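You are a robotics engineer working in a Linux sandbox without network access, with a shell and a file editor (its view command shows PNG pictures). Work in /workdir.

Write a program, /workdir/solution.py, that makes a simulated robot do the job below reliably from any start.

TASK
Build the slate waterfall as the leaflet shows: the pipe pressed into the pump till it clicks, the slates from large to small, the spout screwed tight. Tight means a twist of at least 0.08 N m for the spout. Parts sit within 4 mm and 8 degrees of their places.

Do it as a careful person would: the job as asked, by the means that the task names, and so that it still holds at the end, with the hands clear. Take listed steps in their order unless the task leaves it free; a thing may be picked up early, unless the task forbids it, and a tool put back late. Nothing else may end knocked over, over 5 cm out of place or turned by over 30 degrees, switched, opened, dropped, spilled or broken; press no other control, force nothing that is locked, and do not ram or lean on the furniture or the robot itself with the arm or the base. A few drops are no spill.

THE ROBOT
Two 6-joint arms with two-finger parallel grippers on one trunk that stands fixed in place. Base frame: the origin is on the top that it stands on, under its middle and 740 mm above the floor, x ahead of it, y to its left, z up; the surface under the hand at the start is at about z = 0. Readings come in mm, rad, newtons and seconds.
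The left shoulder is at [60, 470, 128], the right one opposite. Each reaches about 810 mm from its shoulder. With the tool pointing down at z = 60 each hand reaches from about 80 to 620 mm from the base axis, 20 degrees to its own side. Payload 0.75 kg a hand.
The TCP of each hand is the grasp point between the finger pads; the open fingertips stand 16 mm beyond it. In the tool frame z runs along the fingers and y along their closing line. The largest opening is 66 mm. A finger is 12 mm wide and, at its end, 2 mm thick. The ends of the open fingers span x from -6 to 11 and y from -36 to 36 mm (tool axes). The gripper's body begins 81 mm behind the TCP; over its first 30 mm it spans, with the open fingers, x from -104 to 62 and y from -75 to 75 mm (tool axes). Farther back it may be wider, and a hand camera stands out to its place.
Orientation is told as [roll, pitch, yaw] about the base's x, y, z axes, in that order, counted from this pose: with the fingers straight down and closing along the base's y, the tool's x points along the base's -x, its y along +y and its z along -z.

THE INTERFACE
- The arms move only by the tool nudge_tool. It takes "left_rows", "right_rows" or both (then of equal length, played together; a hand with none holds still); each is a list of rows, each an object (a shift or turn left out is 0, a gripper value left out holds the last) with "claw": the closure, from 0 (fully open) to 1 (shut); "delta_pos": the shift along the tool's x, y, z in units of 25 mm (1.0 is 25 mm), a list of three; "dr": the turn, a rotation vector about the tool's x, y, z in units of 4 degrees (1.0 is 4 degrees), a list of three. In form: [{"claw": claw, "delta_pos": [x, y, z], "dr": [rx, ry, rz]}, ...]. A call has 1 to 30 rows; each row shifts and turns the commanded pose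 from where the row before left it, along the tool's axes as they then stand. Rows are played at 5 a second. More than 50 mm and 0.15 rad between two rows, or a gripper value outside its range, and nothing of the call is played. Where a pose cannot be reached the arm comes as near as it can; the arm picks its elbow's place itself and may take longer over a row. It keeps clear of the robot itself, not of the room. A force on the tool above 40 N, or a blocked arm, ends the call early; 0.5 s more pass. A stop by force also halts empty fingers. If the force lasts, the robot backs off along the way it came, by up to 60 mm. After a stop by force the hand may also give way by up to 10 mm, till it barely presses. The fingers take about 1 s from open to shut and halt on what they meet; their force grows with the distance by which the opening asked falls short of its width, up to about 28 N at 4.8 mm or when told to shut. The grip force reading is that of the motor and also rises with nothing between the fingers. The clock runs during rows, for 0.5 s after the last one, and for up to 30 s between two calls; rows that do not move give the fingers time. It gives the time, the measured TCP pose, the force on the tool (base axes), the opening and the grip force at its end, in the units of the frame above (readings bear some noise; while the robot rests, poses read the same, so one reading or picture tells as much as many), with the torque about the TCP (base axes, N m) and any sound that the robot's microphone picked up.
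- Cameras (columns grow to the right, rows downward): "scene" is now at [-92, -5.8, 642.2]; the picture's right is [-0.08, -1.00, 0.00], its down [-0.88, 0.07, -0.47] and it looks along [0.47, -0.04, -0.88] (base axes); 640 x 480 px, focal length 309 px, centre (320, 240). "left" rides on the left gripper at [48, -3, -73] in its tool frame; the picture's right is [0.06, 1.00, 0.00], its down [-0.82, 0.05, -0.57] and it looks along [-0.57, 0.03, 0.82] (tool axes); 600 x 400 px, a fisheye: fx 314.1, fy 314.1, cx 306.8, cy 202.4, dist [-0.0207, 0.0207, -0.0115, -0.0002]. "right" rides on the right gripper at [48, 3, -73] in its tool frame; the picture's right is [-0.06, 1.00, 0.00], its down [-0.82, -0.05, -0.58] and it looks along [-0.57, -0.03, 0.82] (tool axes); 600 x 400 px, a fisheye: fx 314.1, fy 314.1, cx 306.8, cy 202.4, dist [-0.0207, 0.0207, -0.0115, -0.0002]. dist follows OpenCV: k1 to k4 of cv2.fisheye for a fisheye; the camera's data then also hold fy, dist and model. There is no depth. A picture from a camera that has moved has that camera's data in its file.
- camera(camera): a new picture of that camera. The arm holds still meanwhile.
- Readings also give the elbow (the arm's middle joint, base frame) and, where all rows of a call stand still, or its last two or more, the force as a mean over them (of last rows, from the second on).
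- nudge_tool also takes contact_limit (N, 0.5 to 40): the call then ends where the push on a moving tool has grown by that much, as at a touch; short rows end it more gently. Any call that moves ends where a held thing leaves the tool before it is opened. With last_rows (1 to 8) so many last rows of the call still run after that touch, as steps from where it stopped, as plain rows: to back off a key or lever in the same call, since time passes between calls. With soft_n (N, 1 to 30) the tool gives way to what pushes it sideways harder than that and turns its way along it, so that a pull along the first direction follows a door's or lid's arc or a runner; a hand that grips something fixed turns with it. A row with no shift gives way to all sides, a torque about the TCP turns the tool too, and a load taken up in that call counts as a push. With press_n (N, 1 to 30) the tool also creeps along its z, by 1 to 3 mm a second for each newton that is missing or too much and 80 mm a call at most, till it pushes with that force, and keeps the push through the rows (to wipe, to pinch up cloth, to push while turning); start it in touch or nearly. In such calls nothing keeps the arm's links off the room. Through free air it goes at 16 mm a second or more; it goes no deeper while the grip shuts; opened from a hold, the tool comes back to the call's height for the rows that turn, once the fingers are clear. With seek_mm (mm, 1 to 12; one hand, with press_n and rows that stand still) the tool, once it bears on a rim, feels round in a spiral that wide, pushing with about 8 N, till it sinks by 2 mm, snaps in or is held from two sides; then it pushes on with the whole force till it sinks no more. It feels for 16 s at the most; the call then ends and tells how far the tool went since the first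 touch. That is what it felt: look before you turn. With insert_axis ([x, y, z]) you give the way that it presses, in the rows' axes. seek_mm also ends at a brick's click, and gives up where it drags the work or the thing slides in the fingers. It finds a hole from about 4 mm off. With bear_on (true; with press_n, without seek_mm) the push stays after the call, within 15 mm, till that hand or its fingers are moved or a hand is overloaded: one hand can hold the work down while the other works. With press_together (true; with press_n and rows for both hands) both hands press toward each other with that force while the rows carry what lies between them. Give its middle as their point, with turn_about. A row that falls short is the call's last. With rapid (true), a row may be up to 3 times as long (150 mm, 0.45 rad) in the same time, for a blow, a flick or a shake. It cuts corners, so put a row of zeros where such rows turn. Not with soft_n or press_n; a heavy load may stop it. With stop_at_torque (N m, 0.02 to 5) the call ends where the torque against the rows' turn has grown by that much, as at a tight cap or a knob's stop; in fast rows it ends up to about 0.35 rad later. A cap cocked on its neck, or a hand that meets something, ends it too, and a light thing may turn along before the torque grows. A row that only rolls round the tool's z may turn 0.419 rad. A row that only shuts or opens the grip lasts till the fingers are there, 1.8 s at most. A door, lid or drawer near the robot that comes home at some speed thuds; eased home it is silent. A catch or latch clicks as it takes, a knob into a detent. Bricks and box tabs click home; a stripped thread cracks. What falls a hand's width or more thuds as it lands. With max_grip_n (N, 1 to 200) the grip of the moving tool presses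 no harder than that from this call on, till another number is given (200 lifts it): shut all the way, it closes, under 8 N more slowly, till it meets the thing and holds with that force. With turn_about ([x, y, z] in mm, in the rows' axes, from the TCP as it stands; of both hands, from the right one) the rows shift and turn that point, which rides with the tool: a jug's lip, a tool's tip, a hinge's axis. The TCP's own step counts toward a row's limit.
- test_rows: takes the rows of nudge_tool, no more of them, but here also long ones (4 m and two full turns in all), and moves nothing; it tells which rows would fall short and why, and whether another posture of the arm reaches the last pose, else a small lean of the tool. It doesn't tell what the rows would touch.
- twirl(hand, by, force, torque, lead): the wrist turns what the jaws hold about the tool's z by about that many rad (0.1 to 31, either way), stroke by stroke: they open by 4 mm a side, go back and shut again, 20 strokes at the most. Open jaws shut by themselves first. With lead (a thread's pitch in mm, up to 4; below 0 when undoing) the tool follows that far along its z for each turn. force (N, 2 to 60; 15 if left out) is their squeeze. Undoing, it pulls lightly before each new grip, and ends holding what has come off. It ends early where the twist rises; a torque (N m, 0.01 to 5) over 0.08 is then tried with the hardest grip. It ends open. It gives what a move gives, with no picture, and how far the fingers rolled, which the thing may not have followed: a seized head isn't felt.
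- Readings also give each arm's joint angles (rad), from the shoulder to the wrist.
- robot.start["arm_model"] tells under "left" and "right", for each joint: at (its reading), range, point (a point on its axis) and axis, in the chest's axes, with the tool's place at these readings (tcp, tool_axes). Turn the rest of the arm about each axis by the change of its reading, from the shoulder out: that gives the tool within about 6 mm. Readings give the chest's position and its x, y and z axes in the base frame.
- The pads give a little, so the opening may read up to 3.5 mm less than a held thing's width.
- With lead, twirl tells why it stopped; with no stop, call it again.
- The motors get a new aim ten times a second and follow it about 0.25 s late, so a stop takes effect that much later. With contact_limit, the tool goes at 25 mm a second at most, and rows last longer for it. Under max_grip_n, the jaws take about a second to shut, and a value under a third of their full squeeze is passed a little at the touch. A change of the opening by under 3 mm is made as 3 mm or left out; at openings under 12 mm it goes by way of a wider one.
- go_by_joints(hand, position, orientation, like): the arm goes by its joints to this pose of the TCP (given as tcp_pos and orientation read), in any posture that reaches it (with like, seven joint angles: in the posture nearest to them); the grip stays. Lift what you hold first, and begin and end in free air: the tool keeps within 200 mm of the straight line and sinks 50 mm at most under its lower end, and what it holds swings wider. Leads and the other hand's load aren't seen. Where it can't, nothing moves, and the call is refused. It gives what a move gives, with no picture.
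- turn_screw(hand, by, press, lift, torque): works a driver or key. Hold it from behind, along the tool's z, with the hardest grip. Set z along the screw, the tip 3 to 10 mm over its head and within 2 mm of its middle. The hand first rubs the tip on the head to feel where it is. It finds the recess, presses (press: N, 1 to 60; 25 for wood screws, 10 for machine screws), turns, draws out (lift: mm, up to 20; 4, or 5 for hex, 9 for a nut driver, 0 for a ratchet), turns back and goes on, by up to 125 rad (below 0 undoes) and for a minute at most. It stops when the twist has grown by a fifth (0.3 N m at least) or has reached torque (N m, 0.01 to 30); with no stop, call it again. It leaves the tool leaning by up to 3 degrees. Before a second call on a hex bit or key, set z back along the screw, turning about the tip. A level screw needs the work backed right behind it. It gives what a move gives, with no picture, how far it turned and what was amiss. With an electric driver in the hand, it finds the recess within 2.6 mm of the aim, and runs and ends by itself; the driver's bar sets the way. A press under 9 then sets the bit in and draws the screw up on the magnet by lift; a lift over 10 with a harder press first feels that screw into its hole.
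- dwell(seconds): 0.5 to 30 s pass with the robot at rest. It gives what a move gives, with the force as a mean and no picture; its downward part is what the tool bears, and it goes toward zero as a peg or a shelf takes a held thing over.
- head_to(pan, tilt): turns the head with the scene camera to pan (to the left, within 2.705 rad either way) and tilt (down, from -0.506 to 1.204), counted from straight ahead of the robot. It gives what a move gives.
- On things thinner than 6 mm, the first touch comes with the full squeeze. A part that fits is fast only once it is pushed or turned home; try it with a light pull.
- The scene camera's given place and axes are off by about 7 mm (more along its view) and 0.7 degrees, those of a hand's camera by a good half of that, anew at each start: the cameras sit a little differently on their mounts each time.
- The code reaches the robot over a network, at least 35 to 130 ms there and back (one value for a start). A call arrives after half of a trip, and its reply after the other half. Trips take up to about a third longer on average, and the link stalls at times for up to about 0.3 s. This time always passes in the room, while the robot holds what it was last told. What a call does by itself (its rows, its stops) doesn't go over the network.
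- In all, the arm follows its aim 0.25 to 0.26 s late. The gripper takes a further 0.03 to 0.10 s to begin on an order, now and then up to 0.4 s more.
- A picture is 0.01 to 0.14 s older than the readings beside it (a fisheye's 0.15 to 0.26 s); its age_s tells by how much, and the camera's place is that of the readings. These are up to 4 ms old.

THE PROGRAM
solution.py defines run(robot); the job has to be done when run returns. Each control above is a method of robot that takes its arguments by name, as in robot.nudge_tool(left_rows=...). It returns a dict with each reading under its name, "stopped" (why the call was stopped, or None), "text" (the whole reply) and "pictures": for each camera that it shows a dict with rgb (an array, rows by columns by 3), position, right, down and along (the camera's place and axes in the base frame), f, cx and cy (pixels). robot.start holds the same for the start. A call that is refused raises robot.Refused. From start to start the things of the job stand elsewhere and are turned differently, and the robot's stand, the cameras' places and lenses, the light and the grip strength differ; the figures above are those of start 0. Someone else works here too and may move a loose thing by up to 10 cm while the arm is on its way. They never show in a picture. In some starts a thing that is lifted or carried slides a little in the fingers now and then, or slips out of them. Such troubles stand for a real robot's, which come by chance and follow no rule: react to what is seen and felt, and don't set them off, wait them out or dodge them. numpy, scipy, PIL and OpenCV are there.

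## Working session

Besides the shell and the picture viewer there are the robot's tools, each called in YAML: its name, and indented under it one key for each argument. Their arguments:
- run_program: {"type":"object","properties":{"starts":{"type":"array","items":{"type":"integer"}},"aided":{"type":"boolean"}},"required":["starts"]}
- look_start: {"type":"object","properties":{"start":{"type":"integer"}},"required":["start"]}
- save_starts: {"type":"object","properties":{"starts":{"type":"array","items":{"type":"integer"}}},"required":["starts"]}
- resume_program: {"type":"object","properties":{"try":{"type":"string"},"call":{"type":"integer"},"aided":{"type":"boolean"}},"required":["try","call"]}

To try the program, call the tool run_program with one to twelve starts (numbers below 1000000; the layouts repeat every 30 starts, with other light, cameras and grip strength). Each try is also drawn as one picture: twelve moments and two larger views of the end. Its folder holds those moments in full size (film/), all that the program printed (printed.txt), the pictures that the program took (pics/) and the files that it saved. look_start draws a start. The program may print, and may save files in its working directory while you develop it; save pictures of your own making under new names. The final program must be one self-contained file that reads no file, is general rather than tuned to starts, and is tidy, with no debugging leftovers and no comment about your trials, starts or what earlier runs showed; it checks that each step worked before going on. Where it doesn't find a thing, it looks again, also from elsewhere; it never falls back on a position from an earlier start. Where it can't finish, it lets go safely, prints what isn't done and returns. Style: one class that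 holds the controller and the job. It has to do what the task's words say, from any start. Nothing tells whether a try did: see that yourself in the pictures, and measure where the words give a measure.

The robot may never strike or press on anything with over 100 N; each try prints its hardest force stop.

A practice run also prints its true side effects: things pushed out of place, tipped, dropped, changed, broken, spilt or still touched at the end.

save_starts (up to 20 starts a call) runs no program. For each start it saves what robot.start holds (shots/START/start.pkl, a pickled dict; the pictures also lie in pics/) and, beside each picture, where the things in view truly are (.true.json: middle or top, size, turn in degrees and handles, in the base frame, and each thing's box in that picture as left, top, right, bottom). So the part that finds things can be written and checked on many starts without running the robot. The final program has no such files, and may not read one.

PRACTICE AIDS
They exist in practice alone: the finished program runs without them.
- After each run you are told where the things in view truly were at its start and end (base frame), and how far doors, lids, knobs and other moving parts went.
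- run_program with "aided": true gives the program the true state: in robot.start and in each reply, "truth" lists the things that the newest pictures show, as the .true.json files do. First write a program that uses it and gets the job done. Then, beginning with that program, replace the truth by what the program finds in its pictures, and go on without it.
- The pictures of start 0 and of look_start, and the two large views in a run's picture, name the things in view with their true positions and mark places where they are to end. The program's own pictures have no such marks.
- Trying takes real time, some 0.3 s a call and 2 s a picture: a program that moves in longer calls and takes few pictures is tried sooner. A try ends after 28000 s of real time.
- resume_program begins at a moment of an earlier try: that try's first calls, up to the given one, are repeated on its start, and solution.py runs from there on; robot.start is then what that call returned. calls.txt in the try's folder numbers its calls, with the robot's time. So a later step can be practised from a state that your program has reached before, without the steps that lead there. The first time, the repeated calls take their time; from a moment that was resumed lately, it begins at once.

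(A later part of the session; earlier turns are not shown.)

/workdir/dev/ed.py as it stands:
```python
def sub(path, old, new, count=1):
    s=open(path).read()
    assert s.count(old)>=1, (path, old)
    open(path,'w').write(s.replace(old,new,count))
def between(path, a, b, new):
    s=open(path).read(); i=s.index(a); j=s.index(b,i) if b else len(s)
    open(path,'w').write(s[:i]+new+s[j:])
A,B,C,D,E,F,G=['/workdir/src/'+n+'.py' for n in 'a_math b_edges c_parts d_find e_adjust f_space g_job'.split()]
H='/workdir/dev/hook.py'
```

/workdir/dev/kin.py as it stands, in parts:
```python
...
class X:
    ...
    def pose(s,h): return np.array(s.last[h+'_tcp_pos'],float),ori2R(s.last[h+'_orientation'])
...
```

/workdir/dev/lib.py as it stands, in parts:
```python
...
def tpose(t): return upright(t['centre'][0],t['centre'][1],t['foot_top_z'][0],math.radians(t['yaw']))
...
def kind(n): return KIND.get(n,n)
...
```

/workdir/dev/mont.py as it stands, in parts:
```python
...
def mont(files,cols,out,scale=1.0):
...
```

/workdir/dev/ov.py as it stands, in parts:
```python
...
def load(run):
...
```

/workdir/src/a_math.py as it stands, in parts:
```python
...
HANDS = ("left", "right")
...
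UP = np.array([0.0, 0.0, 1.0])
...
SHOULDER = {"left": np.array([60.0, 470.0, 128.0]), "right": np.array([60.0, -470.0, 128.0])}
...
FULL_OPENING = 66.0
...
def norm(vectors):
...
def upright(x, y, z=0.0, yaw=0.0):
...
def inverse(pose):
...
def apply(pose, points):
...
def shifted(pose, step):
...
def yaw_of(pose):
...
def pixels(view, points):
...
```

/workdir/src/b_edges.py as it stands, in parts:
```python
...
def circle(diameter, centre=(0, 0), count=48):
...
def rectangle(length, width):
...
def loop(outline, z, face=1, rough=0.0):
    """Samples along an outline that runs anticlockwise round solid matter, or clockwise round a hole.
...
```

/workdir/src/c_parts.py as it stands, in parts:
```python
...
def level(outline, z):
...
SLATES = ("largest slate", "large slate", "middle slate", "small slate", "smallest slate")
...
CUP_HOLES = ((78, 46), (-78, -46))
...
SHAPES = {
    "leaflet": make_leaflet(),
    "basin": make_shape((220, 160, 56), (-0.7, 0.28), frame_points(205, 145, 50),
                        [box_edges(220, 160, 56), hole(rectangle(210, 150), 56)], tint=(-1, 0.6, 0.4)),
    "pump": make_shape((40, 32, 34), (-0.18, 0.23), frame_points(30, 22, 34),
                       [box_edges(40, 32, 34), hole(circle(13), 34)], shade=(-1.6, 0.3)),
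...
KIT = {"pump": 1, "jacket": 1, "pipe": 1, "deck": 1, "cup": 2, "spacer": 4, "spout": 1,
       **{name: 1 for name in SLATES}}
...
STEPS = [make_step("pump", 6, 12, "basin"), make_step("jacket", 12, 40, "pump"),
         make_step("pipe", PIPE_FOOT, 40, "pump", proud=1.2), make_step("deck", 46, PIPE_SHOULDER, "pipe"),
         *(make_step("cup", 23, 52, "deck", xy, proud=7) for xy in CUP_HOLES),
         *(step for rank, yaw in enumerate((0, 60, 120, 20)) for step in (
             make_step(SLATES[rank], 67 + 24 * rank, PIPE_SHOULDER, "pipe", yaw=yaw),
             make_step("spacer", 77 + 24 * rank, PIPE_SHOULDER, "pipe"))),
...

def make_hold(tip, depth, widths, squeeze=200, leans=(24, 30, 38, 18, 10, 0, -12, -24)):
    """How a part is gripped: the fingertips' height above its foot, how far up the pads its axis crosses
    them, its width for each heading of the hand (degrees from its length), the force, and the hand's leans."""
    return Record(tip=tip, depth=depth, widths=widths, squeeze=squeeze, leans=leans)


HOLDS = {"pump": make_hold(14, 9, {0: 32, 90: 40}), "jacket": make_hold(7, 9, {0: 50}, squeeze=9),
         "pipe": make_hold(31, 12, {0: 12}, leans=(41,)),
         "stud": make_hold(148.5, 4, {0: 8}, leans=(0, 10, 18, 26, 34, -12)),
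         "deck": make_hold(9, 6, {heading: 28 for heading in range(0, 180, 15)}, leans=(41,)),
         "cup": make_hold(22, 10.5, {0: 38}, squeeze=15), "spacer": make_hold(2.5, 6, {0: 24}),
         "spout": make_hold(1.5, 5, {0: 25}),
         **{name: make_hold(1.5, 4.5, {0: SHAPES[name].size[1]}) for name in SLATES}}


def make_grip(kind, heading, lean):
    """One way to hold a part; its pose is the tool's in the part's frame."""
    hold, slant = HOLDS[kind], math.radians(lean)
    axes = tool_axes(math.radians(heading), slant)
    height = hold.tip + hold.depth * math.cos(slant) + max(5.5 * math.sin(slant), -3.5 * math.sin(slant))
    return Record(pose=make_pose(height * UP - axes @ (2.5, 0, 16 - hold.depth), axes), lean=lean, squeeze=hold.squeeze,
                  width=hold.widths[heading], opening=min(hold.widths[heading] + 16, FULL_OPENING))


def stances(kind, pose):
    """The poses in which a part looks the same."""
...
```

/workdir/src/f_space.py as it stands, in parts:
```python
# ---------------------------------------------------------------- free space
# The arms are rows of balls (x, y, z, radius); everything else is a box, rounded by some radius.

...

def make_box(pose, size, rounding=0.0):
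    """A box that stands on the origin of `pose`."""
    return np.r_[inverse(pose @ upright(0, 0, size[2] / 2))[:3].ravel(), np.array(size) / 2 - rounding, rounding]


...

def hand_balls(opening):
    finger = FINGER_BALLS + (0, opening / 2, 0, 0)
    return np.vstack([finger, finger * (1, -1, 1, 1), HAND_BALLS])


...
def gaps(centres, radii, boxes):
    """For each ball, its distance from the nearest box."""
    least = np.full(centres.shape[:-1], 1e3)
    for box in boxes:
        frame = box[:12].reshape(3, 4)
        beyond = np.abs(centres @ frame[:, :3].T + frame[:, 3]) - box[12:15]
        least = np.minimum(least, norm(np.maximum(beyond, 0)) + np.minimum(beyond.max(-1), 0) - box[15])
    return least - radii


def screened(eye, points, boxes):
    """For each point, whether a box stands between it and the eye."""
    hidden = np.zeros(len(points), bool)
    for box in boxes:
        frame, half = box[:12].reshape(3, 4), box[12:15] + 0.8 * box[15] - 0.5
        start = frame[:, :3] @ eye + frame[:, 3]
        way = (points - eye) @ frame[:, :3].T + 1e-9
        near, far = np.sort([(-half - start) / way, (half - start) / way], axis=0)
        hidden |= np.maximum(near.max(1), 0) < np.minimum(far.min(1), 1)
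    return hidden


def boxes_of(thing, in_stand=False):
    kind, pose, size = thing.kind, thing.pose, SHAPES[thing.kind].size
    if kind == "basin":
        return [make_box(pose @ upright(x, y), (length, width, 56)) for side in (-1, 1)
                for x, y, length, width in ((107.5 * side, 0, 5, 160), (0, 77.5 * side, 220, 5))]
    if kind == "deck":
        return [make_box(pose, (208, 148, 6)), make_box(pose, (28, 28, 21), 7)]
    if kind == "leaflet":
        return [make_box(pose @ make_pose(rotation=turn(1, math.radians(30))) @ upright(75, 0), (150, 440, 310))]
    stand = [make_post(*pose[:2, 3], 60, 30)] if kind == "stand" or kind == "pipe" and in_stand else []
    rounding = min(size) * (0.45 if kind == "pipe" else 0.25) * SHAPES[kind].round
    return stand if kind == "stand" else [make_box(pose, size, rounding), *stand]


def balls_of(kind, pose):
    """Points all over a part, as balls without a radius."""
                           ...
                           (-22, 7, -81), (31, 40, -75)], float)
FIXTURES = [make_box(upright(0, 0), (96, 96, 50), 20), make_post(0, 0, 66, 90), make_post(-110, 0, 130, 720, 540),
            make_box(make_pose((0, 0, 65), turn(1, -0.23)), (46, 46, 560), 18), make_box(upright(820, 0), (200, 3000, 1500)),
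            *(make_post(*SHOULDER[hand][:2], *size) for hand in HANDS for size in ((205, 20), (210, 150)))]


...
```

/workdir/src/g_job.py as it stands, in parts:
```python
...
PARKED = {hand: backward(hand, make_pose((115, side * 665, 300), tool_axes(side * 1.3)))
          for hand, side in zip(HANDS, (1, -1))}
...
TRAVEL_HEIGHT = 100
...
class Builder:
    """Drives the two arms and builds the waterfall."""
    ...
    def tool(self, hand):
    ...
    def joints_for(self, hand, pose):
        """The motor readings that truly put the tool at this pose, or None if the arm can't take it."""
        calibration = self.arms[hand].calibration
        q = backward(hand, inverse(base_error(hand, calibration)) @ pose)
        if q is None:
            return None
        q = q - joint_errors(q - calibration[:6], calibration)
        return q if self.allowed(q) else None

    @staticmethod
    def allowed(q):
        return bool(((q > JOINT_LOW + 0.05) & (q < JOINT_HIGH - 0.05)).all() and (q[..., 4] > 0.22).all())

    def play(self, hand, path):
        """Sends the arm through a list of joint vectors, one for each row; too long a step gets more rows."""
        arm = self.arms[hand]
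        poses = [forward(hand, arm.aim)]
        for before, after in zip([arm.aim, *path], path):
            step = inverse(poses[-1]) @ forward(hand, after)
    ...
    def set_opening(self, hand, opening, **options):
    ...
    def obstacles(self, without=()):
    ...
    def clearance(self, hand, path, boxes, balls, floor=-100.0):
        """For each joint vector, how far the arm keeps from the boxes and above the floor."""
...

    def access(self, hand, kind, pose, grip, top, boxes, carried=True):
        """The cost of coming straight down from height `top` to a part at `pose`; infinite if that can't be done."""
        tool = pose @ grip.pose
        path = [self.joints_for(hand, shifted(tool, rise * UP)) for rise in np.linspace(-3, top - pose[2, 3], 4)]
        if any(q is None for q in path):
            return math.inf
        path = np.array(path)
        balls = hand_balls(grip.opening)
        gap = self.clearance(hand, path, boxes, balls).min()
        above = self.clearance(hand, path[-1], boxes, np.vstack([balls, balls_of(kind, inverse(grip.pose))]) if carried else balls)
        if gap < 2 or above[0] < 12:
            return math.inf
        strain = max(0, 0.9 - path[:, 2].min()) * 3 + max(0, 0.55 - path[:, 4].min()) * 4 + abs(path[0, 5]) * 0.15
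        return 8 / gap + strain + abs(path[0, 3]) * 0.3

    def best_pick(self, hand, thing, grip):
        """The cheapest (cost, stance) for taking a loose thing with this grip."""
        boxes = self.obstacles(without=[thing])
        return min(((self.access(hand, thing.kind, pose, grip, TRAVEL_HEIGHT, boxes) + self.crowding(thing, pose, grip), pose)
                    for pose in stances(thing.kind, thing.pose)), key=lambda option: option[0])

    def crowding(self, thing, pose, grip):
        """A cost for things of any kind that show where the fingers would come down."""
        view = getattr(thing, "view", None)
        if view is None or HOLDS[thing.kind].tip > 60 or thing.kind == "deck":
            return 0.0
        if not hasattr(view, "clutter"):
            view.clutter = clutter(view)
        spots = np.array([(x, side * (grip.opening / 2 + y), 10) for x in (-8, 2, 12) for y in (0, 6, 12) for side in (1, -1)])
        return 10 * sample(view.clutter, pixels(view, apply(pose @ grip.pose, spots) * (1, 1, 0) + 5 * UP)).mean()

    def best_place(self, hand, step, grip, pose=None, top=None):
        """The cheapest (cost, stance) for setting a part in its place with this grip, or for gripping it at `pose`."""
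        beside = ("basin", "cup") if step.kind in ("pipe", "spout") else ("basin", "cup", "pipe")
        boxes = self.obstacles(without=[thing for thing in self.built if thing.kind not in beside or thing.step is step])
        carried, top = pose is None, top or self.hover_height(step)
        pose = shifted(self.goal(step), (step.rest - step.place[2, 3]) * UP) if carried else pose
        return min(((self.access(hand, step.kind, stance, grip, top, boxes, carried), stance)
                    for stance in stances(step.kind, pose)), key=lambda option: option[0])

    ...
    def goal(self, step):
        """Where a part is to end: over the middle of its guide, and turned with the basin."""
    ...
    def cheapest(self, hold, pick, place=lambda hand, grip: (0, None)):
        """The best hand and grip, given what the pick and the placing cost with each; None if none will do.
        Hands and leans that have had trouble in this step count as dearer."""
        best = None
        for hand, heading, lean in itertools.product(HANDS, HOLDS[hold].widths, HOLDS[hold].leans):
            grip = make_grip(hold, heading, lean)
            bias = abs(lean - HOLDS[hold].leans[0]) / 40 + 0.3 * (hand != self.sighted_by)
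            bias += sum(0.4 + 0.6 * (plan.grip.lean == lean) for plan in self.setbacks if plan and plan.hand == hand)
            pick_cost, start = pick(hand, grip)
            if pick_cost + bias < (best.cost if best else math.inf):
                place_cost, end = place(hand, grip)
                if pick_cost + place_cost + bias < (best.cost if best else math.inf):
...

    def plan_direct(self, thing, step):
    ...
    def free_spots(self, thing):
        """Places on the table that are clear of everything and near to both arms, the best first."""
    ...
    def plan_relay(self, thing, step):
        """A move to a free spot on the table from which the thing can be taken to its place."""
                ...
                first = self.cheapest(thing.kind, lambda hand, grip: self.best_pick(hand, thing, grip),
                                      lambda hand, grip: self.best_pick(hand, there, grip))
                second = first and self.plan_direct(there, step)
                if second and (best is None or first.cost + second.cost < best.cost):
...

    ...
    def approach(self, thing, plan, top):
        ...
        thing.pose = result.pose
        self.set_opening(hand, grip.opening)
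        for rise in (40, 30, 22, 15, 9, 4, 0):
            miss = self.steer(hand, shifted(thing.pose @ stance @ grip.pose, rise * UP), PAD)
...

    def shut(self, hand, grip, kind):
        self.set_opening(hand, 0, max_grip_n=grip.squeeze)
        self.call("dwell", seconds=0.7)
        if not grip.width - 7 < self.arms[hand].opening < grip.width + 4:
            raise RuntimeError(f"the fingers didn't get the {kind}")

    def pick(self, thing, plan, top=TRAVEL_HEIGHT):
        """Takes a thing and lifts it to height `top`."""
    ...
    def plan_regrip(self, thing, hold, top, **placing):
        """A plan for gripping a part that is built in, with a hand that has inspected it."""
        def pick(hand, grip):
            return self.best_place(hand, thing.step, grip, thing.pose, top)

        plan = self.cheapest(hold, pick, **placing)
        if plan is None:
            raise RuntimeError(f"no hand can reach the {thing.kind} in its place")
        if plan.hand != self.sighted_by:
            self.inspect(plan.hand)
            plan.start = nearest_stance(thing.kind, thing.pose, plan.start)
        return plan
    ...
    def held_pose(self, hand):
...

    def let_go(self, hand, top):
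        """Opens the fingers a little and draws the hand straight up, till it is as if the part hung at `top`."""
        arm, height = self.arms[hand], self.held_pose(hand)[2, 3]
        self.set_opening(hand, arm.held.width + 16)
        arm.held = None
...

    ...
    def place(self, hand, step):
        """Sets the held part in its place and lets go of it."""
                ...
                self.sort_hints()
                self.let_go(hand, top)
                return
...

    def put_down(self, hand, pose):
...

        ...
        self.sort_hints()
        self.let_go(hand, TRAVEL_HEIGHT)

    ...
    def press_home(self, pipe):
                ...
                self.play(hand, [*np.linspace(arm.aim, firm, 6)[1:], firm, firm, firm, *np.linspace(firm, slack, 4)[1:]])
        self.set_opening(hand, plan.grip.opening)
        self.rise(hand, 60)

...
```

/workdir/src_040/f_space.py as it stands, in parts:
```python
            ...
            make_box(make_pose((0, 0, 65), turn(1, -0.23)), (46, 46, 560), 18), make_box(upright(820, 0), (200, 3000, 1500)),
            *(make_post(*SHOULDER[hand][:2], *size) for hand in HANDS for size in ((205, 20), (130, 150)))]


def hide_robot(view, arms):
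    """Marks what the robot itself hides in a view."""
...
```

```bash
cd /workdir/dev; cat t40.py; cat t41.py; ls /workdir/shots/2 /workdir/shots/2/pics; python3 -c "
import json;d=json.load(open('/workdir/shots/2/pics/000_scene.true.json'));print(str(d)[:700])"
```

```text
from ov import *
F,I=load('036_'); ims=[]
for n in map(int,sys.argv[1:]):
    f=F[n]; g=F[n+1]; V=mkview(I,f['views'][0])
    raw=cv2.imdecode(I[f['views'][0][0]],1)
    c=pixels(V,apply(f['pose'],34*UP)); sc=7; size=560
    M=np.float32([[-sc,0,size/2+sc*c[0]],[0,-sc,size/2+sc*c[1]]])
    im=cv2.warpAffine(np.uint8(255*(raw[:,:,::-1]/255.)**.6),M,(size,size),flags=cv2.INTER_CUBIC)
    im2=im.copy()
    for h,col in ((f,(0,0,255)),(g,(0,255,0))):
        for p in visible_edges(V,SHAPES[h['kind']],h['pose']).uv:
            q=M@np.r_[p,1]; cv2.circle(im2,(int(q[0]*16),int(q[1]*16)),20,col,-1,cv2.LINE_AA,4)
    cv2.putText(im,str(n),(4,14),0,.5,(0,255,255)); ims.append(np.vstack([im,im2]))
    print(n, np.round(apply(inverse(g['pose']),V.pose[:3,3]),1))
cv2.imwrite('/workdir/view/a.png',np.hstack(ims))
from ov import *
F,I=load('038_'); seen={}; ims=[]
for f in F:
    for v in f['views']:
        if v[1] and v[0] not in seen: seen[v[0]]=v
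L=[]
for i,v in seen.items():
    V=Record(lens=v[3],pose=v[2]); p=np.array([-20,0,120.]); c=apply(inverse(V.pose),p)
    uv=pixels(V,p)
    if c[2]>0 and 60<uv[0]<540 and 10<uv[1]<390: L.append((i,v))
print([(i,np.round(v[2][:3,3]).tolist()) for i,v in L])
for i,v in L[::max(1,len(L)//4)][:4]:
    V=Record(lens=v[3],pose=v[2]); im=np.uint8(255*(cv2.imdecode(I[i],1)[:,:,::-1]/255.)**.7).copy(); im=cv2.resize(im,None,fx=1.4,fy=1.4)
    for z in range(0,400,40):
        for p in pixels(V,level(circle(50,(-z*0.15,0),16),z)): cv2.circle(im,(int(p[0]*1.4),int(p[1]*1.4)),1,(0,0,255),-1)
    ims.append(im[::-1,::-1])
mont(ims,2,'/workdir/view/a.png')
ims=[]
for i in (5,64,62,11):
    v=seen[i]; V=Record(lens=v[3],pose=v[2]); im=np.uint8(255*(cv2.imdecode(I[i],1)[:,:,::-1]/255.)**.7).copy(); im=cv2.resize(im,None,fx=1.4,fy=1.4)
    rings=[level(circle(100,(0,0),24),z) for z in (0,45)]+[level(circle(70,(0,0),24),z) for z in (100,)]+[level(circle(44,(-(z-70)*0.22,0),16),z) for z in range(140,500,40)]
    for r in rings:
        for p in pixels(V,r): cv2.circle(im,(int(p[0]*1.4),int(p[1]*1.4)),1,(0,0,255),-1)
    ims.append(im[::-1,::-1])
mont(ims,2,'/workdir/view/a.png')
/workdir/shots/2:
pics
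start.pkl

/workdir/shots/2/pics:
000_left.json
000_left.png
000_left.true.json
000_right.json
000_right.png
000_right.true.json
000_scene.json
000_scene.png
000_scene.true.json
{'time_s': 0.0, 'things': [{'name': 'waterfall basin', 'centre': [286.0, 12.0, 28.0], 'size': [220.0, 160.0, 56.0], 'yaw': -85.0, 'tilt': 0, 'foot_top_z': [0.0, 56.0], 'box': [266, 187, 362, 258]}, {'name': 'cordless pump', 'centre': [442.0, 16.0, 17.0], 'size': [40.0, 32.0, 34.0], 'yaw': 48.0, 'tilt': 0, 'foot_top_z': [0.0, 34.0], 'box': [303, 165, 321, 187]}, {'name': 'filter jacket', 'centre': [112.0, 22.0, 13.0], 'size': [58.0, 50.0, 26.0], 'yaw': 101.0, 'tilt': 0, 'foot_top_z': [0.0, 26.0], 'box': [292, 277, 321, 305]}, {'name': 'basin deck', 'centre': [373.0, 255.0, 11.0], 'size': [208.0, 148.0, 21.0], 'yaw': -94.0, 'tilt': 0, 'foot_top_z': [0.0, 21.0], 'box': [177, 174, 266, 225]}, {'
```

```bash
cd /workdir; python3 - <<'E'
exec(open('/workdir/dev/ed.py').read())
sub(F,'''for size in ((205, 20), (210, 150)))]
''','''for size in ((205, 20), (130, 150)))]
# The robot keeps its hands farther off its own shoulders than they need; within these domes a move may fall short.
SHOULDER_DOMES = [make_box(upright(*SHOULDER[hand][:2], -300), (260, 260, 452), 130) for hand in HANDS]
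''')
sub(G,'''        return 8 / gap + strain + abs(path[0, 3]) * 0.3''','''        cramp = max(0, 5 - self.clearance(hand, path, SHOULDER_DOMES, balls).min())
        return 8 / gap + strain + abs(path[0, 3]) * 0.3 + min(cramp, 3) + 0.15 * cramp''')
sub(C,'xy, proud=7) for xy in CUP_HOLES','xy, proud=10) for xy in CUP_HOLES')
E
cat > dev/plan.py <<'E'
from lib import *
import json,time
def layout(n):
    T={}
    for f in glob.glob('/workdir/shots/%d/pics/*.true.json'%n):
        for t in json.load(open(f))['things']: T[(t['name'],tuple(t['centre']))]=t
    return list(T.values())
def job(T):
    s=Builder.__new__(Builder); s.random=np.random.default_rng(0)
    s.arms={h:Record(calibration=np.zeros(19),sightings=[],held=None,parked=True,q=PARKED[h],opening=66) for h in HANDS}
    s.leaflets,s.stands,s.hints,s.refuted,s.loose,s.built,s.setbacks=[],[],[],[],[],[],[]; s.sighted_by=None
    s.overview=Record(lens=Record(dist=None,fx=1,fy=1,cx=0,cy=0),pose=upright(0,0,-1000))
    for t in T:
        k=kind(t['name'])
        if k=='basin': s.basin=Record(kind=k,pose=tpose(t),step=None); s.built=[s.basin]
        elif k in KIT: s.loose.append(Record(kind=k,pose=tpose(t)))
        elif k=='leaflet': s.leaflets.append(Record(kind=k,pose=upright(t['centre'][0]-76,t['centre'][1])))
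    return s
def clutter(v): return np.zeros((9,9),np.float32)
def cramp(s,p,pose):
    q=s.joints_for(p.hand,pose@p.grip.pose); return s.clearance(p.hand,q,SHOULDER_DOMES,hand_balls(p.grip.opening))[0]
def check(s,name):
    out=[]
    for st in STEPS:
        th=[t for t in s.loose if t.kind==st.kind]
        if th:
            t=th[0]; p=s.plan_direct(t,st); r=None
            if p is None or p.cost>=7: r=s.plan_relay(t,st)
            direct=p is not None and (r is None or p.cost<r.cost+2); b=p if direct else r
            if b is None: out.append("NONE %s(%.0f,%.0f)"%(st.kind,*t.pose[:2,3]))
            else:
                c=(cramp(s,b,b.start),cramp(s,b,b.end))
                if b.cost>8 or min(c)<2: out.append("%s%s(%.0f,%.0f) c%.1f dome %.0f/%.0f"%(st.kind,'' if direct else '*',*t.pose[:2,3],b.cost,*c))
            s.loose=[x for x in s.loose if x is not t]
        else: out.append('?'+st.kind[:4])
        s.built.append(Record(kind=st.kind,pose=s.goal(st),step=st))
    print(name,"basin",s.basin.pose[:2,3],"%.0f"%math.degrees(yaw_of(s.basin.pose)),'; '.join(out),flush=True)
if __name__=='__main__':
    for n in map(int,sys.argv[1:]): check(job(layout(n)),n)
E
cd dev; export OMP_NUM_THREADS=1; (time python3 plan.py $(seq 0 14)) > /tmp/p1 2>&1 & (python3 plan.py $(seq 15 29) > /tmp/p2 2>&1); wait; cat /tmp/p1 /tmp/p2
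```

```text
0 basin [178.   9.] 2 ?spou
Traceback (most recent call last):
  File "/workdir/dev/plan.py", line 39, in <module>
    for n in map(int,sys.argv[1:]): check(job(layout(n)),n)
                                    ~~~~~^^^^^^^^^^^^^^^^^^
  File "/workdir/dev/plan.py", line 28, in check
    if p is None or p.cost>=7: r=s.plan_relay(t,st)
                                 ~~~~~~~~~~~~^^^^^^
  File "/workdir/src/g_job.py", line 581, in plan_relay
    for spot in self.free_spots(thing) if thing.kind != "pipe" else ():
                ^^^^^^^^^^^^^^^^^^^^^^^^^^^^^^^^^^^^^^^^^^^^^^^^^^^^^^
  File "/workdir/src/g_job.py", line 569, in free_spots
    strewn = sample(blur(clutter(self.overview), 0.25 * radius + 3), pixels(self.overview, spots))
                         ~~~~~~~^^^^^^^^^^^^^^^
  File "/workdir/src/d_find.py", line 108, in clutter
    contrast = beside_table(view)
  File "/workdir/src/d_find.py", line 14, in beside_table
    seen = sample(view.tones, uv)[sample(view.free, uv) > 0.99]
                  ^^^^^^^^^^
AttributeError: 'types.SimpleNamespace' object has no attribute 'tones'

real	0m6.579s
user	0m6.427s
sys	0m0.038s
Traceback (most recent call last):
  File "/workdir/dev/plan.py", line 39, in <module>
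    for n in map(int,sys.argv[1:]): check(job(layout(n)),n)
                                    ~~~~~^^^^^^^^^^^^^^^^^^
  File "/workdir/dev/plan.py", line 28, in check
    if p is None or p.cost>=7: r=s.plan_relay(t,st)
                                 ~~~~~~~~~~~~^^^^^^
  File "/workdir/src/g_job.py", line 581, in plan_relay
    for spot in self.free_spots(thing) if thing.kind != "pipe" else ():
                ^^^^^^^^^^^^^^^^^^^^^^^^^^^^^^^^^^^^^^^^^^^^^^^^^^^^^^
  File "/workdir/src/g_job.py", line 569, in free_spots
    strewn = sample(blur(clutter(self.overview), 0.25 * radius + 3), pixels(self.overview, spots))
                         ~~~~~~~^^^^^^^^^^^^^^^
  File "/workdir/src/d_find.py", line 108, in clutter
    contrast = beside_table(view)
  File "/workdir/src/d_find.py", line 14, in beside_table
    seen = sample(view.tones, uv)[sample(view.free, uv) > 0.99]
                  ^^^^^^^^^^
AttributeError: 'types.SimpleNamespace' object has no attribute 'tones'
```

```bash
cd /workdir/dev; sed -i 's/^def clutter(v): return np.zeros((9,9),np.float32)/import lib; lib.clutter=lambda v: np.zeros((9,9),np.float32)/' plan.py; export OMP_NUM_THREADS=1; (time python3 plan.py $(seq 0 14)) > /tmp/p1 2>&1 & (python3 plan.py $(seq 15 29) > /tmp/p2 2>&1); wait; cat /tmp/p1 /tmp/p2
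```

```text
0 basin [178.   9.] 2 ?spou
1 basin [310. 139.] -90 ?spou
2 basin [286.  12.] -85 ?spou
3 basin [328.  -9.] -89 cup*(110,-353) c10.0 dome -11/121; ?spou
4 basin [327. -47.] -180 ?spou
5 basin [316. 134.] -85 ?spou
6 basin [335. 201.] -73 NONE jacket(87,600); NONE large slate(100,14); NONE small slate(551,-65); ?spou
7 basin [217. 177.] 157 jacket(115,629) c7.8 dome -12/121; NONE spacer(653,-40); ?spou
8 basin [324. -34.] -87 NONE jacket(460,36); ?spou
9 basin [299.  54.] -26 NONE jacket(190,352); ?spou
10 basin [300.   7.] -95 smallest slate(216,-453) c6.7 dome -4/224; ?spou
11 basin [310. 112.] -87 ?spou
12 basin [305. -10.] -90 ?spou
13 basin [206.  77.] 19 ?spou
14 basin [320.   2.] -88 ?spou

real	1m34.331s
user	1m31.823s
sys	0m0.089s
15 basin [385. 252.] -89 large slate(122,318) c5.5 dome 1/186; ?spou
16 basin [323.  87.] -88 ?spou
17 basin [320. 157.] -91 NONE largest slate(183,101); ?spou
18 basin [307.  45.] -87 ?spou
19 basin [374.  29.] -180 ?spou
20 basin [270.  -2.] -88 ?spou
21 basin [272.  67.] -92 ?spou
22 basin [306.  61.] 10 ?spou
23 basin [305.  90.] -90 ?spou
24 basin [299.  84.] -76 ?spou
25 basin [345.  80.] -96 NONE large slate(313,-86); ?spou
26 basin [305. -10.] -90 NONE large slate(437,-71); ?spou
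27 basin [247. -31.] -3 ?spou
28 basin [256. 133.] -174 jacket(149,318) c6.5 dome -1/121; NONE small slate(587,-181); ?spou
29 basin [204.  35.] 172 largest slate(35,-315) c9.3 dome -13/171; ?spou
```

```bash
cd /workdir/dev; cat > plan2.py <<'E'
from plan import *
def why(n,k,xy):
    s=job(layout(n)); t=[t for t in s.loose if t.kind==k and norm(t.pose[:2,3]-xy)<3][0]
    for st in STEPS:
        if st.kind==k: break
        th=[x for x in s.loose if x.kind==st.kind]
        if th: s.loose=[x for x in s.loose if x is not th[0]]
        s.built.append(Record(kind=st.kind,pose=s.goal(st),step=st))
    print(n,k,xy,"yaw %.0f"%math.degrees(yaw_of(t.pose)),[l.pose[:2,3] for l in s.leaflets])
    named=[("fix%d"%i,[b]) for i,b in enumerate(FIXTURES)]+[(x.kind,boxes_of(x,any(x is y for y in s.loose))) for x in s.leaflets+s.loose+s.built if x is not t]
    for hand in HANDS:
      row=[]
      for lean in HOLDS[k].leans:
        grip=make_grip(k,0,lean); best=(-999,'reach')
        for pose in stances(k,t.pose):
            path=[s.joints_for(hand,shifted(pose@grip.pose,r*UP)) for r in np.linspace(-3,100,4)]
            if any(q is None for q in path): continue
            g=min((s.clearance(hand,np.array(path),b,hand_balls(grip.opening)).min(),nm) for nm,b in named)
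            ab=min((s.clearance(hand,path[-1],b,np.vstack([hand_balls(grip.opening),balls_of(k,inverse(grip.pose))]))[0]-10,'^'+nm) for nm,b in named)
            best=max(best,min(g,ab))
        row.append("%d:%s%s"%(lean,'' if best[0]<-900 else '%.0f '%best[0],best[1][:7]))
      print('   ',hand,' | '.join(row))
for a in [(6,'jacket',(87,600)),(6,'large slate',(100,14)),(6,'small slate',(551,-65)),(7,'spacer',(653,-40)),(8,'jacket',(460,36)),(9,'jacket',(190,352)),(17,'largest slate',(183,101)),(25,'large slate',(313,-86)),(26,'large slate',(437,-71)),(28,'small slate',(587,-181))]: why(*a)
E
python3 plan2.py
```

```text
6 jacket (87, 600) yaw -141 []
    left 24:-6 fix5 | 30:-6 fix5 | 38:-7 fix5 | 18:-7 fix5 | 10:-7 fix5 | 0:-4 fix5 | -12:-4 fix5 | -24:-4 fix5
    right 24:reach | 30:reach | 38:reach | 18:reach | 10:reach | 0:reach | -12:reach | -24:reach
6 large slate (100, 14) yaw 93 []
    left 24:0 fix0 | 30:-0 fix0 | 38:reach | 18:0 fix0 | 10:1 fix0 | 0:1 fix1 | -12:1 fix0 | -24:0 fix0
    right 24:1 fix0 | 30:1 fix0 | 38:reach | 18:1 fix0 | 10:1 fix0 | 0:0 fix1 | -12:1 fix0 | -24:0 fix0
6 small slate (551, -65) yaw -38 []
    left 24:reach | 30:reach | 38:reach | 18:reach | 10:reach | 0:reach | -12:reach | -24:reach
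    right 24:reach | 30:reach | 38:reach | 18:reach | 10:reach | 0:reach | -12:reach | -24:reach
7 spacer (653, -40) yaw 140 []
    left 24:reach | 30:reach | 38:reach | 18:reach | 10:reach | 0:reach | -12:reach | -24:reach
    right 24:reach | 30:reach | 38:reach | 18:reach | 10:reach | 0:reach | -12:reach | -24:reach
8 jacket (460, 36) yaw -72 []
    left 24:-3 basin | 30:-5 basin | 38:-7 basin | 18:-1 basin | 10:1 basin | 0:reach | -12:-2 basin | -24:-5 basin
    right 24:reach | 30:reach | 38:reach | 18:reach | 10:reach | 0:reach | -12:reach | -24:reach
9 jacket (190, 352) yaw -4 []
    left 24:-3 pipe | 30:-2 pipe | 38:-5 ^pipe | 18:-3 pipe | 10:-4 pipe | 0:-4 pipe | -12:-2 pipe | -24:-1 pipe
    right 24:reach | 30:reach | 38:reach | 18:reach | 10:reach | 0:reach | -12:reach | -24:reach
17 largest slate (183, 101) yaw 94 []
    left 24:-2 basin | 30:-2 basin | 38:-5 basin | 18:-3 basin | 10:-3 basin | 0:-4 basin | -12:-3 basin | -24:-2 basin
    right 24:-6 basin | 30:-6 basin | 38:-10 basin | 18:-5 basin | 10:-4 basin | 0:reach | -12:-5 basin | -24:-6 basin
25 large slate (313, -86) yaw 175 []
    left 24:-1 basin | 30:-2 basin | 38:-5 basin | 18:reach | 10:reach | 0:reach | -12:reach | -24:-2 basin
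    right 24:-1 basin | 30:-2 basin | 38:-5 basin | 18:-1 basin | 10:-1 basin | 0:-2 basin | -12:-1 basin | -24:-2 basin
26 large slate (437, -71) yaw -78 []
    left 24:reach | 30:-12 basin | 38:-13 basin | 18:reach | 10:reach | 0:reach | -12:reach | -24:-12 basin
    right 24:-3 basin | 30:-2 basin | 38:-3 basin | 18:-4 basin | 10:-6 basin | 0:-7 basin | -12:-4 basin | -24:-2 basin
28 small slate (587, -181) yaw 118 []
    left 24:reach | 30:reach | 38:reach | 18:reach | 10:reach | 0:reach | -12:reach | -24:reach
    right 24:reach | 30:reach | 38:reach | 18:reach | 10:reach | 0:reach | -12:reach | -24:reach
```

```bash
cd /workdir; ls runs | tr '\n' ' '; cat dev/ov.py
```

```text
002_start1 004_start0 005_start0 006_start0 006_start22 006_start27 007_start0 008_start0 009_start0 010_start0 011_start31 011_start33 011_start36 011_start37 011_start38 011_start41 011_start45 011_start49 011_start53 011_start58 012_start1 013_start1 014_start0 014_start20 014_start21 014_start30 015_start60 016_start60 017_start60 018_start60 019_start60 020_start60 021_start60 022_start60 023_start60 024_start60 025_start31 025_start60 026_start60 027_start60 028_start60 029_start60 030_start60 031_start60 032_start60 033_start60 034_start60 035_start60 036_start60 037_start60 038_start60 039_start60 040_start60 040_start62 040_start64 040_start65 041_start0 042_start61 042_start66 042_start67 042_start74 042_start79 042_start81 043_start81 044_start81 045_start81 046_start79 047_start79 048_start79 from lib import *
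def load(run):
    return pickle.load(open(glob.glob(f'/workdir/runs/{run}*/fits.pkl')[0],'rb'))
def mkview(I,v):
    idx,hand,pose,lens,uv,agree,free=v; rgb=blur(cv2.imdecode(I[idx],1).astype(np.float32),0.7)
    return Record(lens=lens,pose=pose,rgb=rgb,tones=tones(rgb),free=np.unpackbits(free).reshape(rgb.shape[:2]).astype(np.float32),hand=hand,fields={})
def tile(I,f,v,size=420,full=False,pose=None):
    V=mkview(I,v); sh=SHAPES[f['kind']]; pose=f['pose'] if pose is None else pose; e=visible_edges(V,sh,pose).uv
    e=e[(e[:,0]>0)&(e[:,0]<600)&(e[:,1]>0)&(e[:,1]<400)]
    c,r=((300,200),300) if full or not len(e) else ((e.max(0)+e.min(0))/2,max(np.ptp(e,axis=0).max()/2+15,40))
    sc=size/2/r; im=cv2.resize(np.uint8(255*np.clip(V.rgb[:,:,::-1]/255,0,1)**.75*(0.7+0.3*V.free[...,None])),None,fx=sc,fy=sc,interpolation=cv2.INTER_CUBIC)
    P=lambda p:(int(((p[0]+.5)*sc-.5)*16),int(((p[1]+.5)*sc-.5)*16))
    for p in e: cv2.circle(im,P(p),14,(0,0,255),-1,cv2.LINE_AA,4)
    for p,a in zip(v[4],v[5]):
        if a>.3: cv2.circle(im,P(p),12,(0,255,0),-1,cv2.LINE_AA,4)
    im=cv2.copyMakeBorder(im,size,size,size,size,cv2.BORDER_CONSTANT); im=cv2.getRectSubPix(im,(size,size),(float(c[0]*sc+size),float(c[1]*sc+size)))
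    im=np.ascontiguousarray(im[::-1,::-1]) if V.lens.dist is not None else im
    cv2.putText(im,f"{f['n']} {f['who']} {f['kind']} {f['support']:.2f}",(4,14),0,.45,(0,255,255)); return im
if __name__=='__main__':
    ims=[]
    for a in sys.argv[1:]:
        if '_' in a: F,I=load(a); continue
        n=int(a.rstrip('f')); f=F[n]; f['n']=n
        ims+=[tile(I,f,v,full=a.endswith('f')) for v in f['views']]
    mont(ims,min(len(ims),4 if len(ims)>6 else 3),'/workdir/view/a.png')
```

```bash
cd /workdir/dev; ../lg 042_start66 "confirm.*jacket" | head -3; cat > t42.py <<'E'
from ov import *
ims=[]
for run in ('042_start66','042_start67','042_start81'):
  F,I=load(run); seen={}
  for f in F:
    for v in f['views']:
        if v[1] and v[0] not in seen: seen[v[0]]=v
  L=[]
  for i,v in seen.items():
    V=Record(lens=v[3],pose=v[2]); p=np.array([60,470.,10]); c=apply(inverse(V.pose),p); uv=pixels(V,p)
    if c[2]>0 and 90<uv[0]<510 and 30<uv[1]<330: L.append((norm(c),i,v))
  L.sort(key=lambda x:x[0]); print(run,[(i,round(d)) for d,i,v in L][:8])
  for d,i,v in L[:1]+L[5:6]:
    V=Record(lens=v[3],pose=v[2]); im=np.uint8(255*(cv2.imdecode(I[i],1)[:,:,::-1]/255.)**.7).copy(); im=cv2.resize(im,None,fx=1.3,fy=1.3)
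    for r,col in ((level(circle(190,(48,470),40),0),(0,0,255)),(loop(rectangle(205,205)+(60,470),0)[:,:3],(0,255,0)),(level(circle(130,(60,470),30),100),(255,0,0))):
        for p in pixels(V,r): cv2.circle(im,(int(p[0]*1.3),int(p[1]*1.3)),1,col,-1)
    ims.append(np.ascontiguousarray(im[::-1,::-1]))
mont(ims[:4],2,'/workdir/view/a.png')
E
python3 t42.py
```

```text
042_start66 [(20, 272), (18, 272), (16, 273), (15, 291), (17, 298), (19, 299), (21, 300)]
042_start67 [(28, 281), (29, 281), (30, 282), (27, 282), (31, 282), (32, 282), (33, 282), (16, 284)]
042_start81 [(35, 339), (36, 357), (63, 581), (90, 599), (84, 612), (96, 616), (125, 618), (78, 667)]
```

View /workdir/view/a.png

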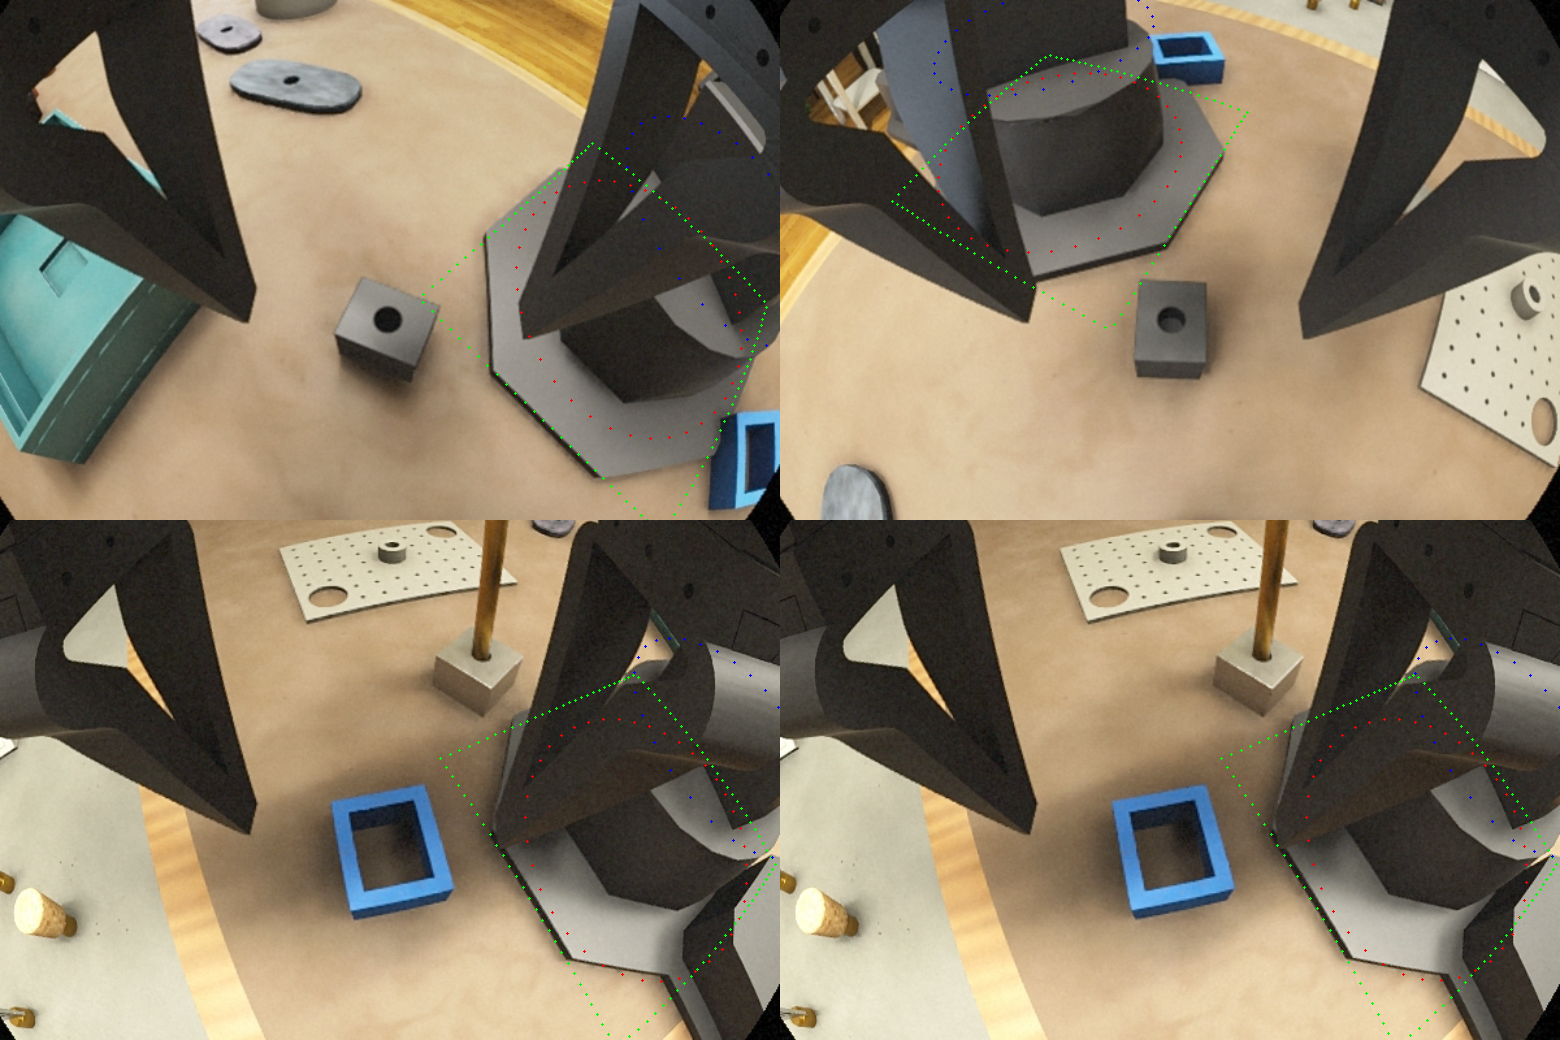

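```bash
cd /workdir; python3 - <<'E'
exec(open('/workdir/dev/ed.py').read())
sub(F,'''# The arms are rows of balls (x, y, z, radius); everything else is a box, rounded by some radius.''','''# The arms are rows of balls (x, y, z, radius); everything else is a box or a cylinder, rounded by some radius.''')
between(F,'def make_box(','def hand_balls','''def make_box(pose, size, rounding=0.0, cylinder=False):
    """A box, or the cylinder within it, that stands on the origin of `pose`."""
    return Record(frame=inverse(pose @ upright(0, 0, size[2] / 2)), half=np.array(size) / 2 - rounding,
                  rounding=rounding, cylinder=cylinder)


def make_post(x, y, diameter, top, bottom=0.0, rounding=0.0):
    return make_box(upright(x, y, bottom), (diameter, diameter, top - bottom), rounding, True)


''')
sub(F,'''        frame = box[:12].reshape(3, 4)
        beyond = np.abs(centres @ frame[:, :3].T + frame[:, 3]) - box[12:15]
        least = np.minimum(least, norm(np.maximum(beyond, 0)) + np.minimum(beyond.max(-1), 0) - box[15])''','''        local = np.abs(apply(box.frame, centres))
        if box.cylinder:
            local[..., 0], local[..., 1] = norm(local[..., :2]), 0
        beyond = local - box.half
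        least = np.minimum(least, norm(np.maximum(beyond, 0)) + np.minimum(beyond.max(-1), 0) - box.rounding)''')
sub(F,'''        frame, half = box[:12].reshape(3, 4), box[12:15] + 0.8 * box[15] - 0.5
        start = frame[:, :3] @ eye + frame[:, 3]
        way = (points - eye) @ frame[:, :3].T + 1e-9''','''        half = (box.half + 0.8 * box.rounding) * ((0.9, 0.9, 1) if box.cylinder else 1) - 0.5
        start, way = apply(box.frame, eye), (points - eye) @ box.frame[:3, :3].T + 1e-9''')
sub(F,"make_box(pose, (28, 28, 21), 7)]","make_box(pose, (28, 28, 21), cylinder=True)]")
sub(F,'''    stand = [make_post(*pose[:2, 3], 60, 30)] if kind == "stand" or kind == "pipe" and in_stand else []
    rounding = min(size) * (0.45 if kind == "pipe" else 0.25) * SHAPES[kind].round
    return stand if kind == "stand" else [make_box(pose, size, rounding), *stand]''','''    stand = [make_post(*pose[:2, 3], 62, 30)] if kind == "stand" or kind == "pipe" and in_stand else []
    rounding = 0.2 * min(size) * (kind in ("cup", "spout", *SLATES))
    return stand if kind == "stand" else [make_box(pose, size, rounding, SHAPES[kind].round), *stand]''')
sub(F,'''make_post(0, 0, 66, 90), make_post(-110, 0, 130, 720, 540),''','''make_post(0, 0, 70, 90), make_post(-110, 0, 140, 720, 540),''')
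sub(F,'''for size in ((205, 20), (130, 150)))]''','''for size in ((210, 10), (130, 150)))]''')
sub(F,'''[make_box(upright(*SHOULDER[hand][:2], -300), (260, 260, 452), 130) for hand in HANDS]''','''[make_post(*SHOULDER[hand][:2], 260, 152, -300, 130) for hand in HANDS]''')

sub(C,"leans=(24, 30, 38, 18, 10, 0, -12, -24)):","leans=(24, 30, 38, 18, 10, 0, 46, -12, -24)):")
sub(C,'''         **{name: make_hold(1.5, 4.5, {0: SHAPES[name].size[1]}) for name in SLATES}}
''','''         **{name: make_hold(1.5, 4.5, {0: SHAPES[name].size[1]}) for name in SLATES},
         **{f"{name} askew": make_hold(1.5, 4.5, {side * heading: width for heading, width in widths.items() for side in (1, -1)})
            for name, widths in zip(SLATES, ASKEW_WIDTHS)}}
''')
sub(C,'''HOLDS = {"pump"''','''ASKEW_WIDTHS = ({12: 60}, {20: 59}, {30: 59}, {25: 52, 45: 58}, {35: 46, 65: 51, 90: 52})
HOLDS = {"pump"''')
sub(C,'''                  width=hold.widths[heading], opening=min(hold.widths[heading] + 16, FULL_OPENING))''','''                  width=hold.widths[heading], narrowest=SHAPES[kind.replace(" askew", "")].size[1] if "askew" in kind else hold.widths[heading])''')

between(G,'    def access(self','    def best_pick','''    def opening_for(self, hand, path, grip, boxes):
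        """How wide the fingers may open round a part along this path, and how far the arm then keeps from the boxes."""
        for spare in (16, 11, 7):
            opening = min(grip.width + spare, FULL_OPENING)
            gap = self.clearance(hand, path, boxes, hand_balls(opening)).min()
            if gap > 3 or gap < -5:
                break
        return opening, gap

    def shaft(self, hand, tool, height):
        """The joint vectors from just under this pose of the tool up by `height`; None if the arm can't take them."""
        path = [self.joints_for(hand, shifted(tool, rise * UP)) for rise in np.linspace(-3, height, 4)]
        return None if any(q is None for q in path) else np.array(path)

    def access(self, hand, kind, pose, grip, top, boxes, carried=True):
        """The cost of coming straight down from height `top` to a part at `pose`; infinite if that can't be done."""
        path = self.shaft(hand, pose @ grip.pose, top - pose[2, 3])
        if path is None:
            return math.inf
        opening, gap = self.opening_for(hand, path, grip, boxes)
        balls = np.vstack([hand_balls(opening), balls_of(kind, inverse(grip.pose))]) if carried else hand_balls(opening)
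        if gap < 0.5 or self.clearance(hand, path[-1], boxes, balls)[0] < 10:
            return math.inf
        strain = max(0, 0.9 - path[:, 2].min()) * 3 + max(0, 0.55 - path[:, 4].min()) * 4 + norm(path[0, [3, 5]] * (0.35, 0.18))
        cramp = max(0, 5 - self.clearance(hand, path, SHOULDER_DOMES, hand_balls(opening)).min())
        return 10 / (gap + 1.5) + 8 / (opening - grip.width) - 0.5 + strain + min(cramp, 3) + 0.15 * cramp

''')
sub(G,"side * (grip.opening / 2 + y), 10) for x in (-8, 2, 12) for y in (0, 6, 12)","side * (grip.width / 2 + y), 10) for x in (-8, 2, 12) for y in (8, 14, 20)")
sub(G,'''        beside = ("basin", "cup") if step.kind in ("pipe", "spout") else ("basin", "cup", "pipe")
        boxes = self.obstacles(without=[thing for thing in self.built if thing.kind not in beside or thing.step is step])
        carried, top = pose is None, top or self.hover_height(step)''','''        boxes, carried, top = self.surroundings(step), pose is None, top or self.hover_height(step)''')
sub(G,'''    @staticmethod
    def hover_height(step):''','''    def surroundings(self, step):
        """What the hand has to keep clear of at a part's place."""
        beside = ("basin", "cup") if step.kind in ("pipe", "spout") else ("basin", "cup", "pipe")
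        return self.obstacles(without=[thing for thing in self.built if thing.kind not in beside or thing.step is step])

    @staticmethod
    def hover_height(step):''')
sub(G,'''        best = None
        for spot in self.free_spots(thing) if thing.kind != "pipe" else ():
            for there in spot:
                first = self.cheapest(thing.kind, lambda hand, grip: self.best_pick(hand, thing, grip),''','''        def pick(hand, grip):
            return self.best_pick(hand, thing, grip)

        best, hold = None, thing.kind
        if hold in SLATES and self.cheapest(hold, pick) is None:
            hold += " askew"
        for spot in self.free_spots(thing) if hold != "pipe" and self.cheapest(hold, pick) else ():
            for there in spot:
                first = self.cheapest(hold, pick,''')
sub(G,'''pick,
                                      lambda hand, grip: self.best_pick(hand, there, grip))''','''pick, lambda hand, grip: self.best_pick(hand, there, grip))''')
sub(G,'''        self.set_opening(hand, grip.opening)
        for rise in (40,''','''        self.open_round(hand, thing.pose @ stance @ grip.pose, grip, thing)
        for rise in (40,''')
sub(G,'''    def shut(self, hand, grip, kind):''','''    def open_round(self, hand, tool, grip, thing):
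        """Opens the fingers as wide as is safe round a thing, for the tool at this pose and above it."""
        step, path = getattr(thing, "step", None), self.shaft(hand, tool, 50)
        boxes = self.surroundings(step) if step else self.obstacles(without=[thing])
        self.set_opening(hand, self.opening_for(hand, self.arms[hand].q if path is None else path, grip, boxes)[0])

    def shut(self, hand, grip, kind):''')
sub(G,"if not grip.width - 7 <","if not grip.narrowest - 7 <")
sub(G,'''    def let_go(self, hand, top):
        """Opens the fingers a little and draws the hand straight up, till it is as if the part hung at `top`."""
        arm, height = self.arms[hand], self.held_pose(hand)[2, 3]
        self.set_opening(hand, arm.held.width + 16)''','''    def let_go(self, hand, thing, top):
        """Opens the fingers a little and draws the hand straight up, till it is as if the thing hung at `top`."""
        arm, height = self.arms[hand], self.held_pose(hand)[2, 3]
        self.open_round(hand, self.tool(hand), arm.held.grip, thing)''')
sub(G,"self.let_go(hand, top)","self.let_go(hand, self.built[-1], top)")
sub(G,"self.let_go(hand, TRAVEL_HEIGHT)","self.let_go(hand, self.hints[-1], TRAVEL_HEIGHT)")
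sub(G,"self.set_opening(hand, plan.grip.opening)","self.set_opening(hand, plan.grip.width + 16)")
sub(G,"            self.set_opening(hand, grip.opening)\n        return twists","            self.set_opening(hand, grip.width + 16)\n        return twists")
sub('/workdir/dev/plan.py','hand_balls(p.grip.opening)','hand_balls(p.grip.width+8)')
sub('/workdir/dev/plan2.py','grip.opening','min(66,grip.width+7)',9)
E
grep -n "\.opening" src/g_job.py | grep grip; grep -n "box\[" src/*.py
cd dev; export OMP_NUM_THREADS=1; (time python3 plan.py $(seq 0 14)) > /tmp/p1 2>&1 & (python3 plan.py $(seq 15 29) > /tmp/p2 2>&1); wait; cat /tmp/p1 /tmp/p2 | grep -v '[0-9] ?spou$'
```

```text
58:            arm.opening, arm.force = reply[f"{hand}_grip_width"], np.array(reply[f"{hand}_contact_force"])
502:        opening, gap = self.opening_for(hand, path, grip, boxes)
637:        self.set_opening(hand, self.opening_for(hand, self.arms[hand].q if path is None else path, grip, boxes)[0])
642:        if not grip.narrowest - 7 < self.arms[hand].opening < grip.width + 4:
650:        arm.held = Record(kind=thing.kind, pose=inverse(self.tool(hand)) @ stance, width=arm.opening, grip=plan.grip,
3 basin [328.  -9.] -89 cup(110,-353) c9.2 dome -7/154; ?spou
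6 basin [335. 201.] -73 jacket(87,600) c10.2 dome -19/118; ?spou
7 basin [217. 177.] 157 jacket(115,629) c7.7 dome -9/121; ?spou
10 basin [300.   7.] -95 smallest slate(216,-453) c6.8 dome -0/224; ?spou

real	1m34.663s
user	1m34.086s
sys	0m0.056s
17 basin [320. 157.] -91 largest slate*(183,101) c8.6 dome 103/24; ?spou
18 basin [307.  45.] -87 cup(103,-340) c8.4 dome 1/154; ?spou
29 basin [204.  35.] 172 largest slate(35,-315) c9.3 dome -10/171; ?spou
```

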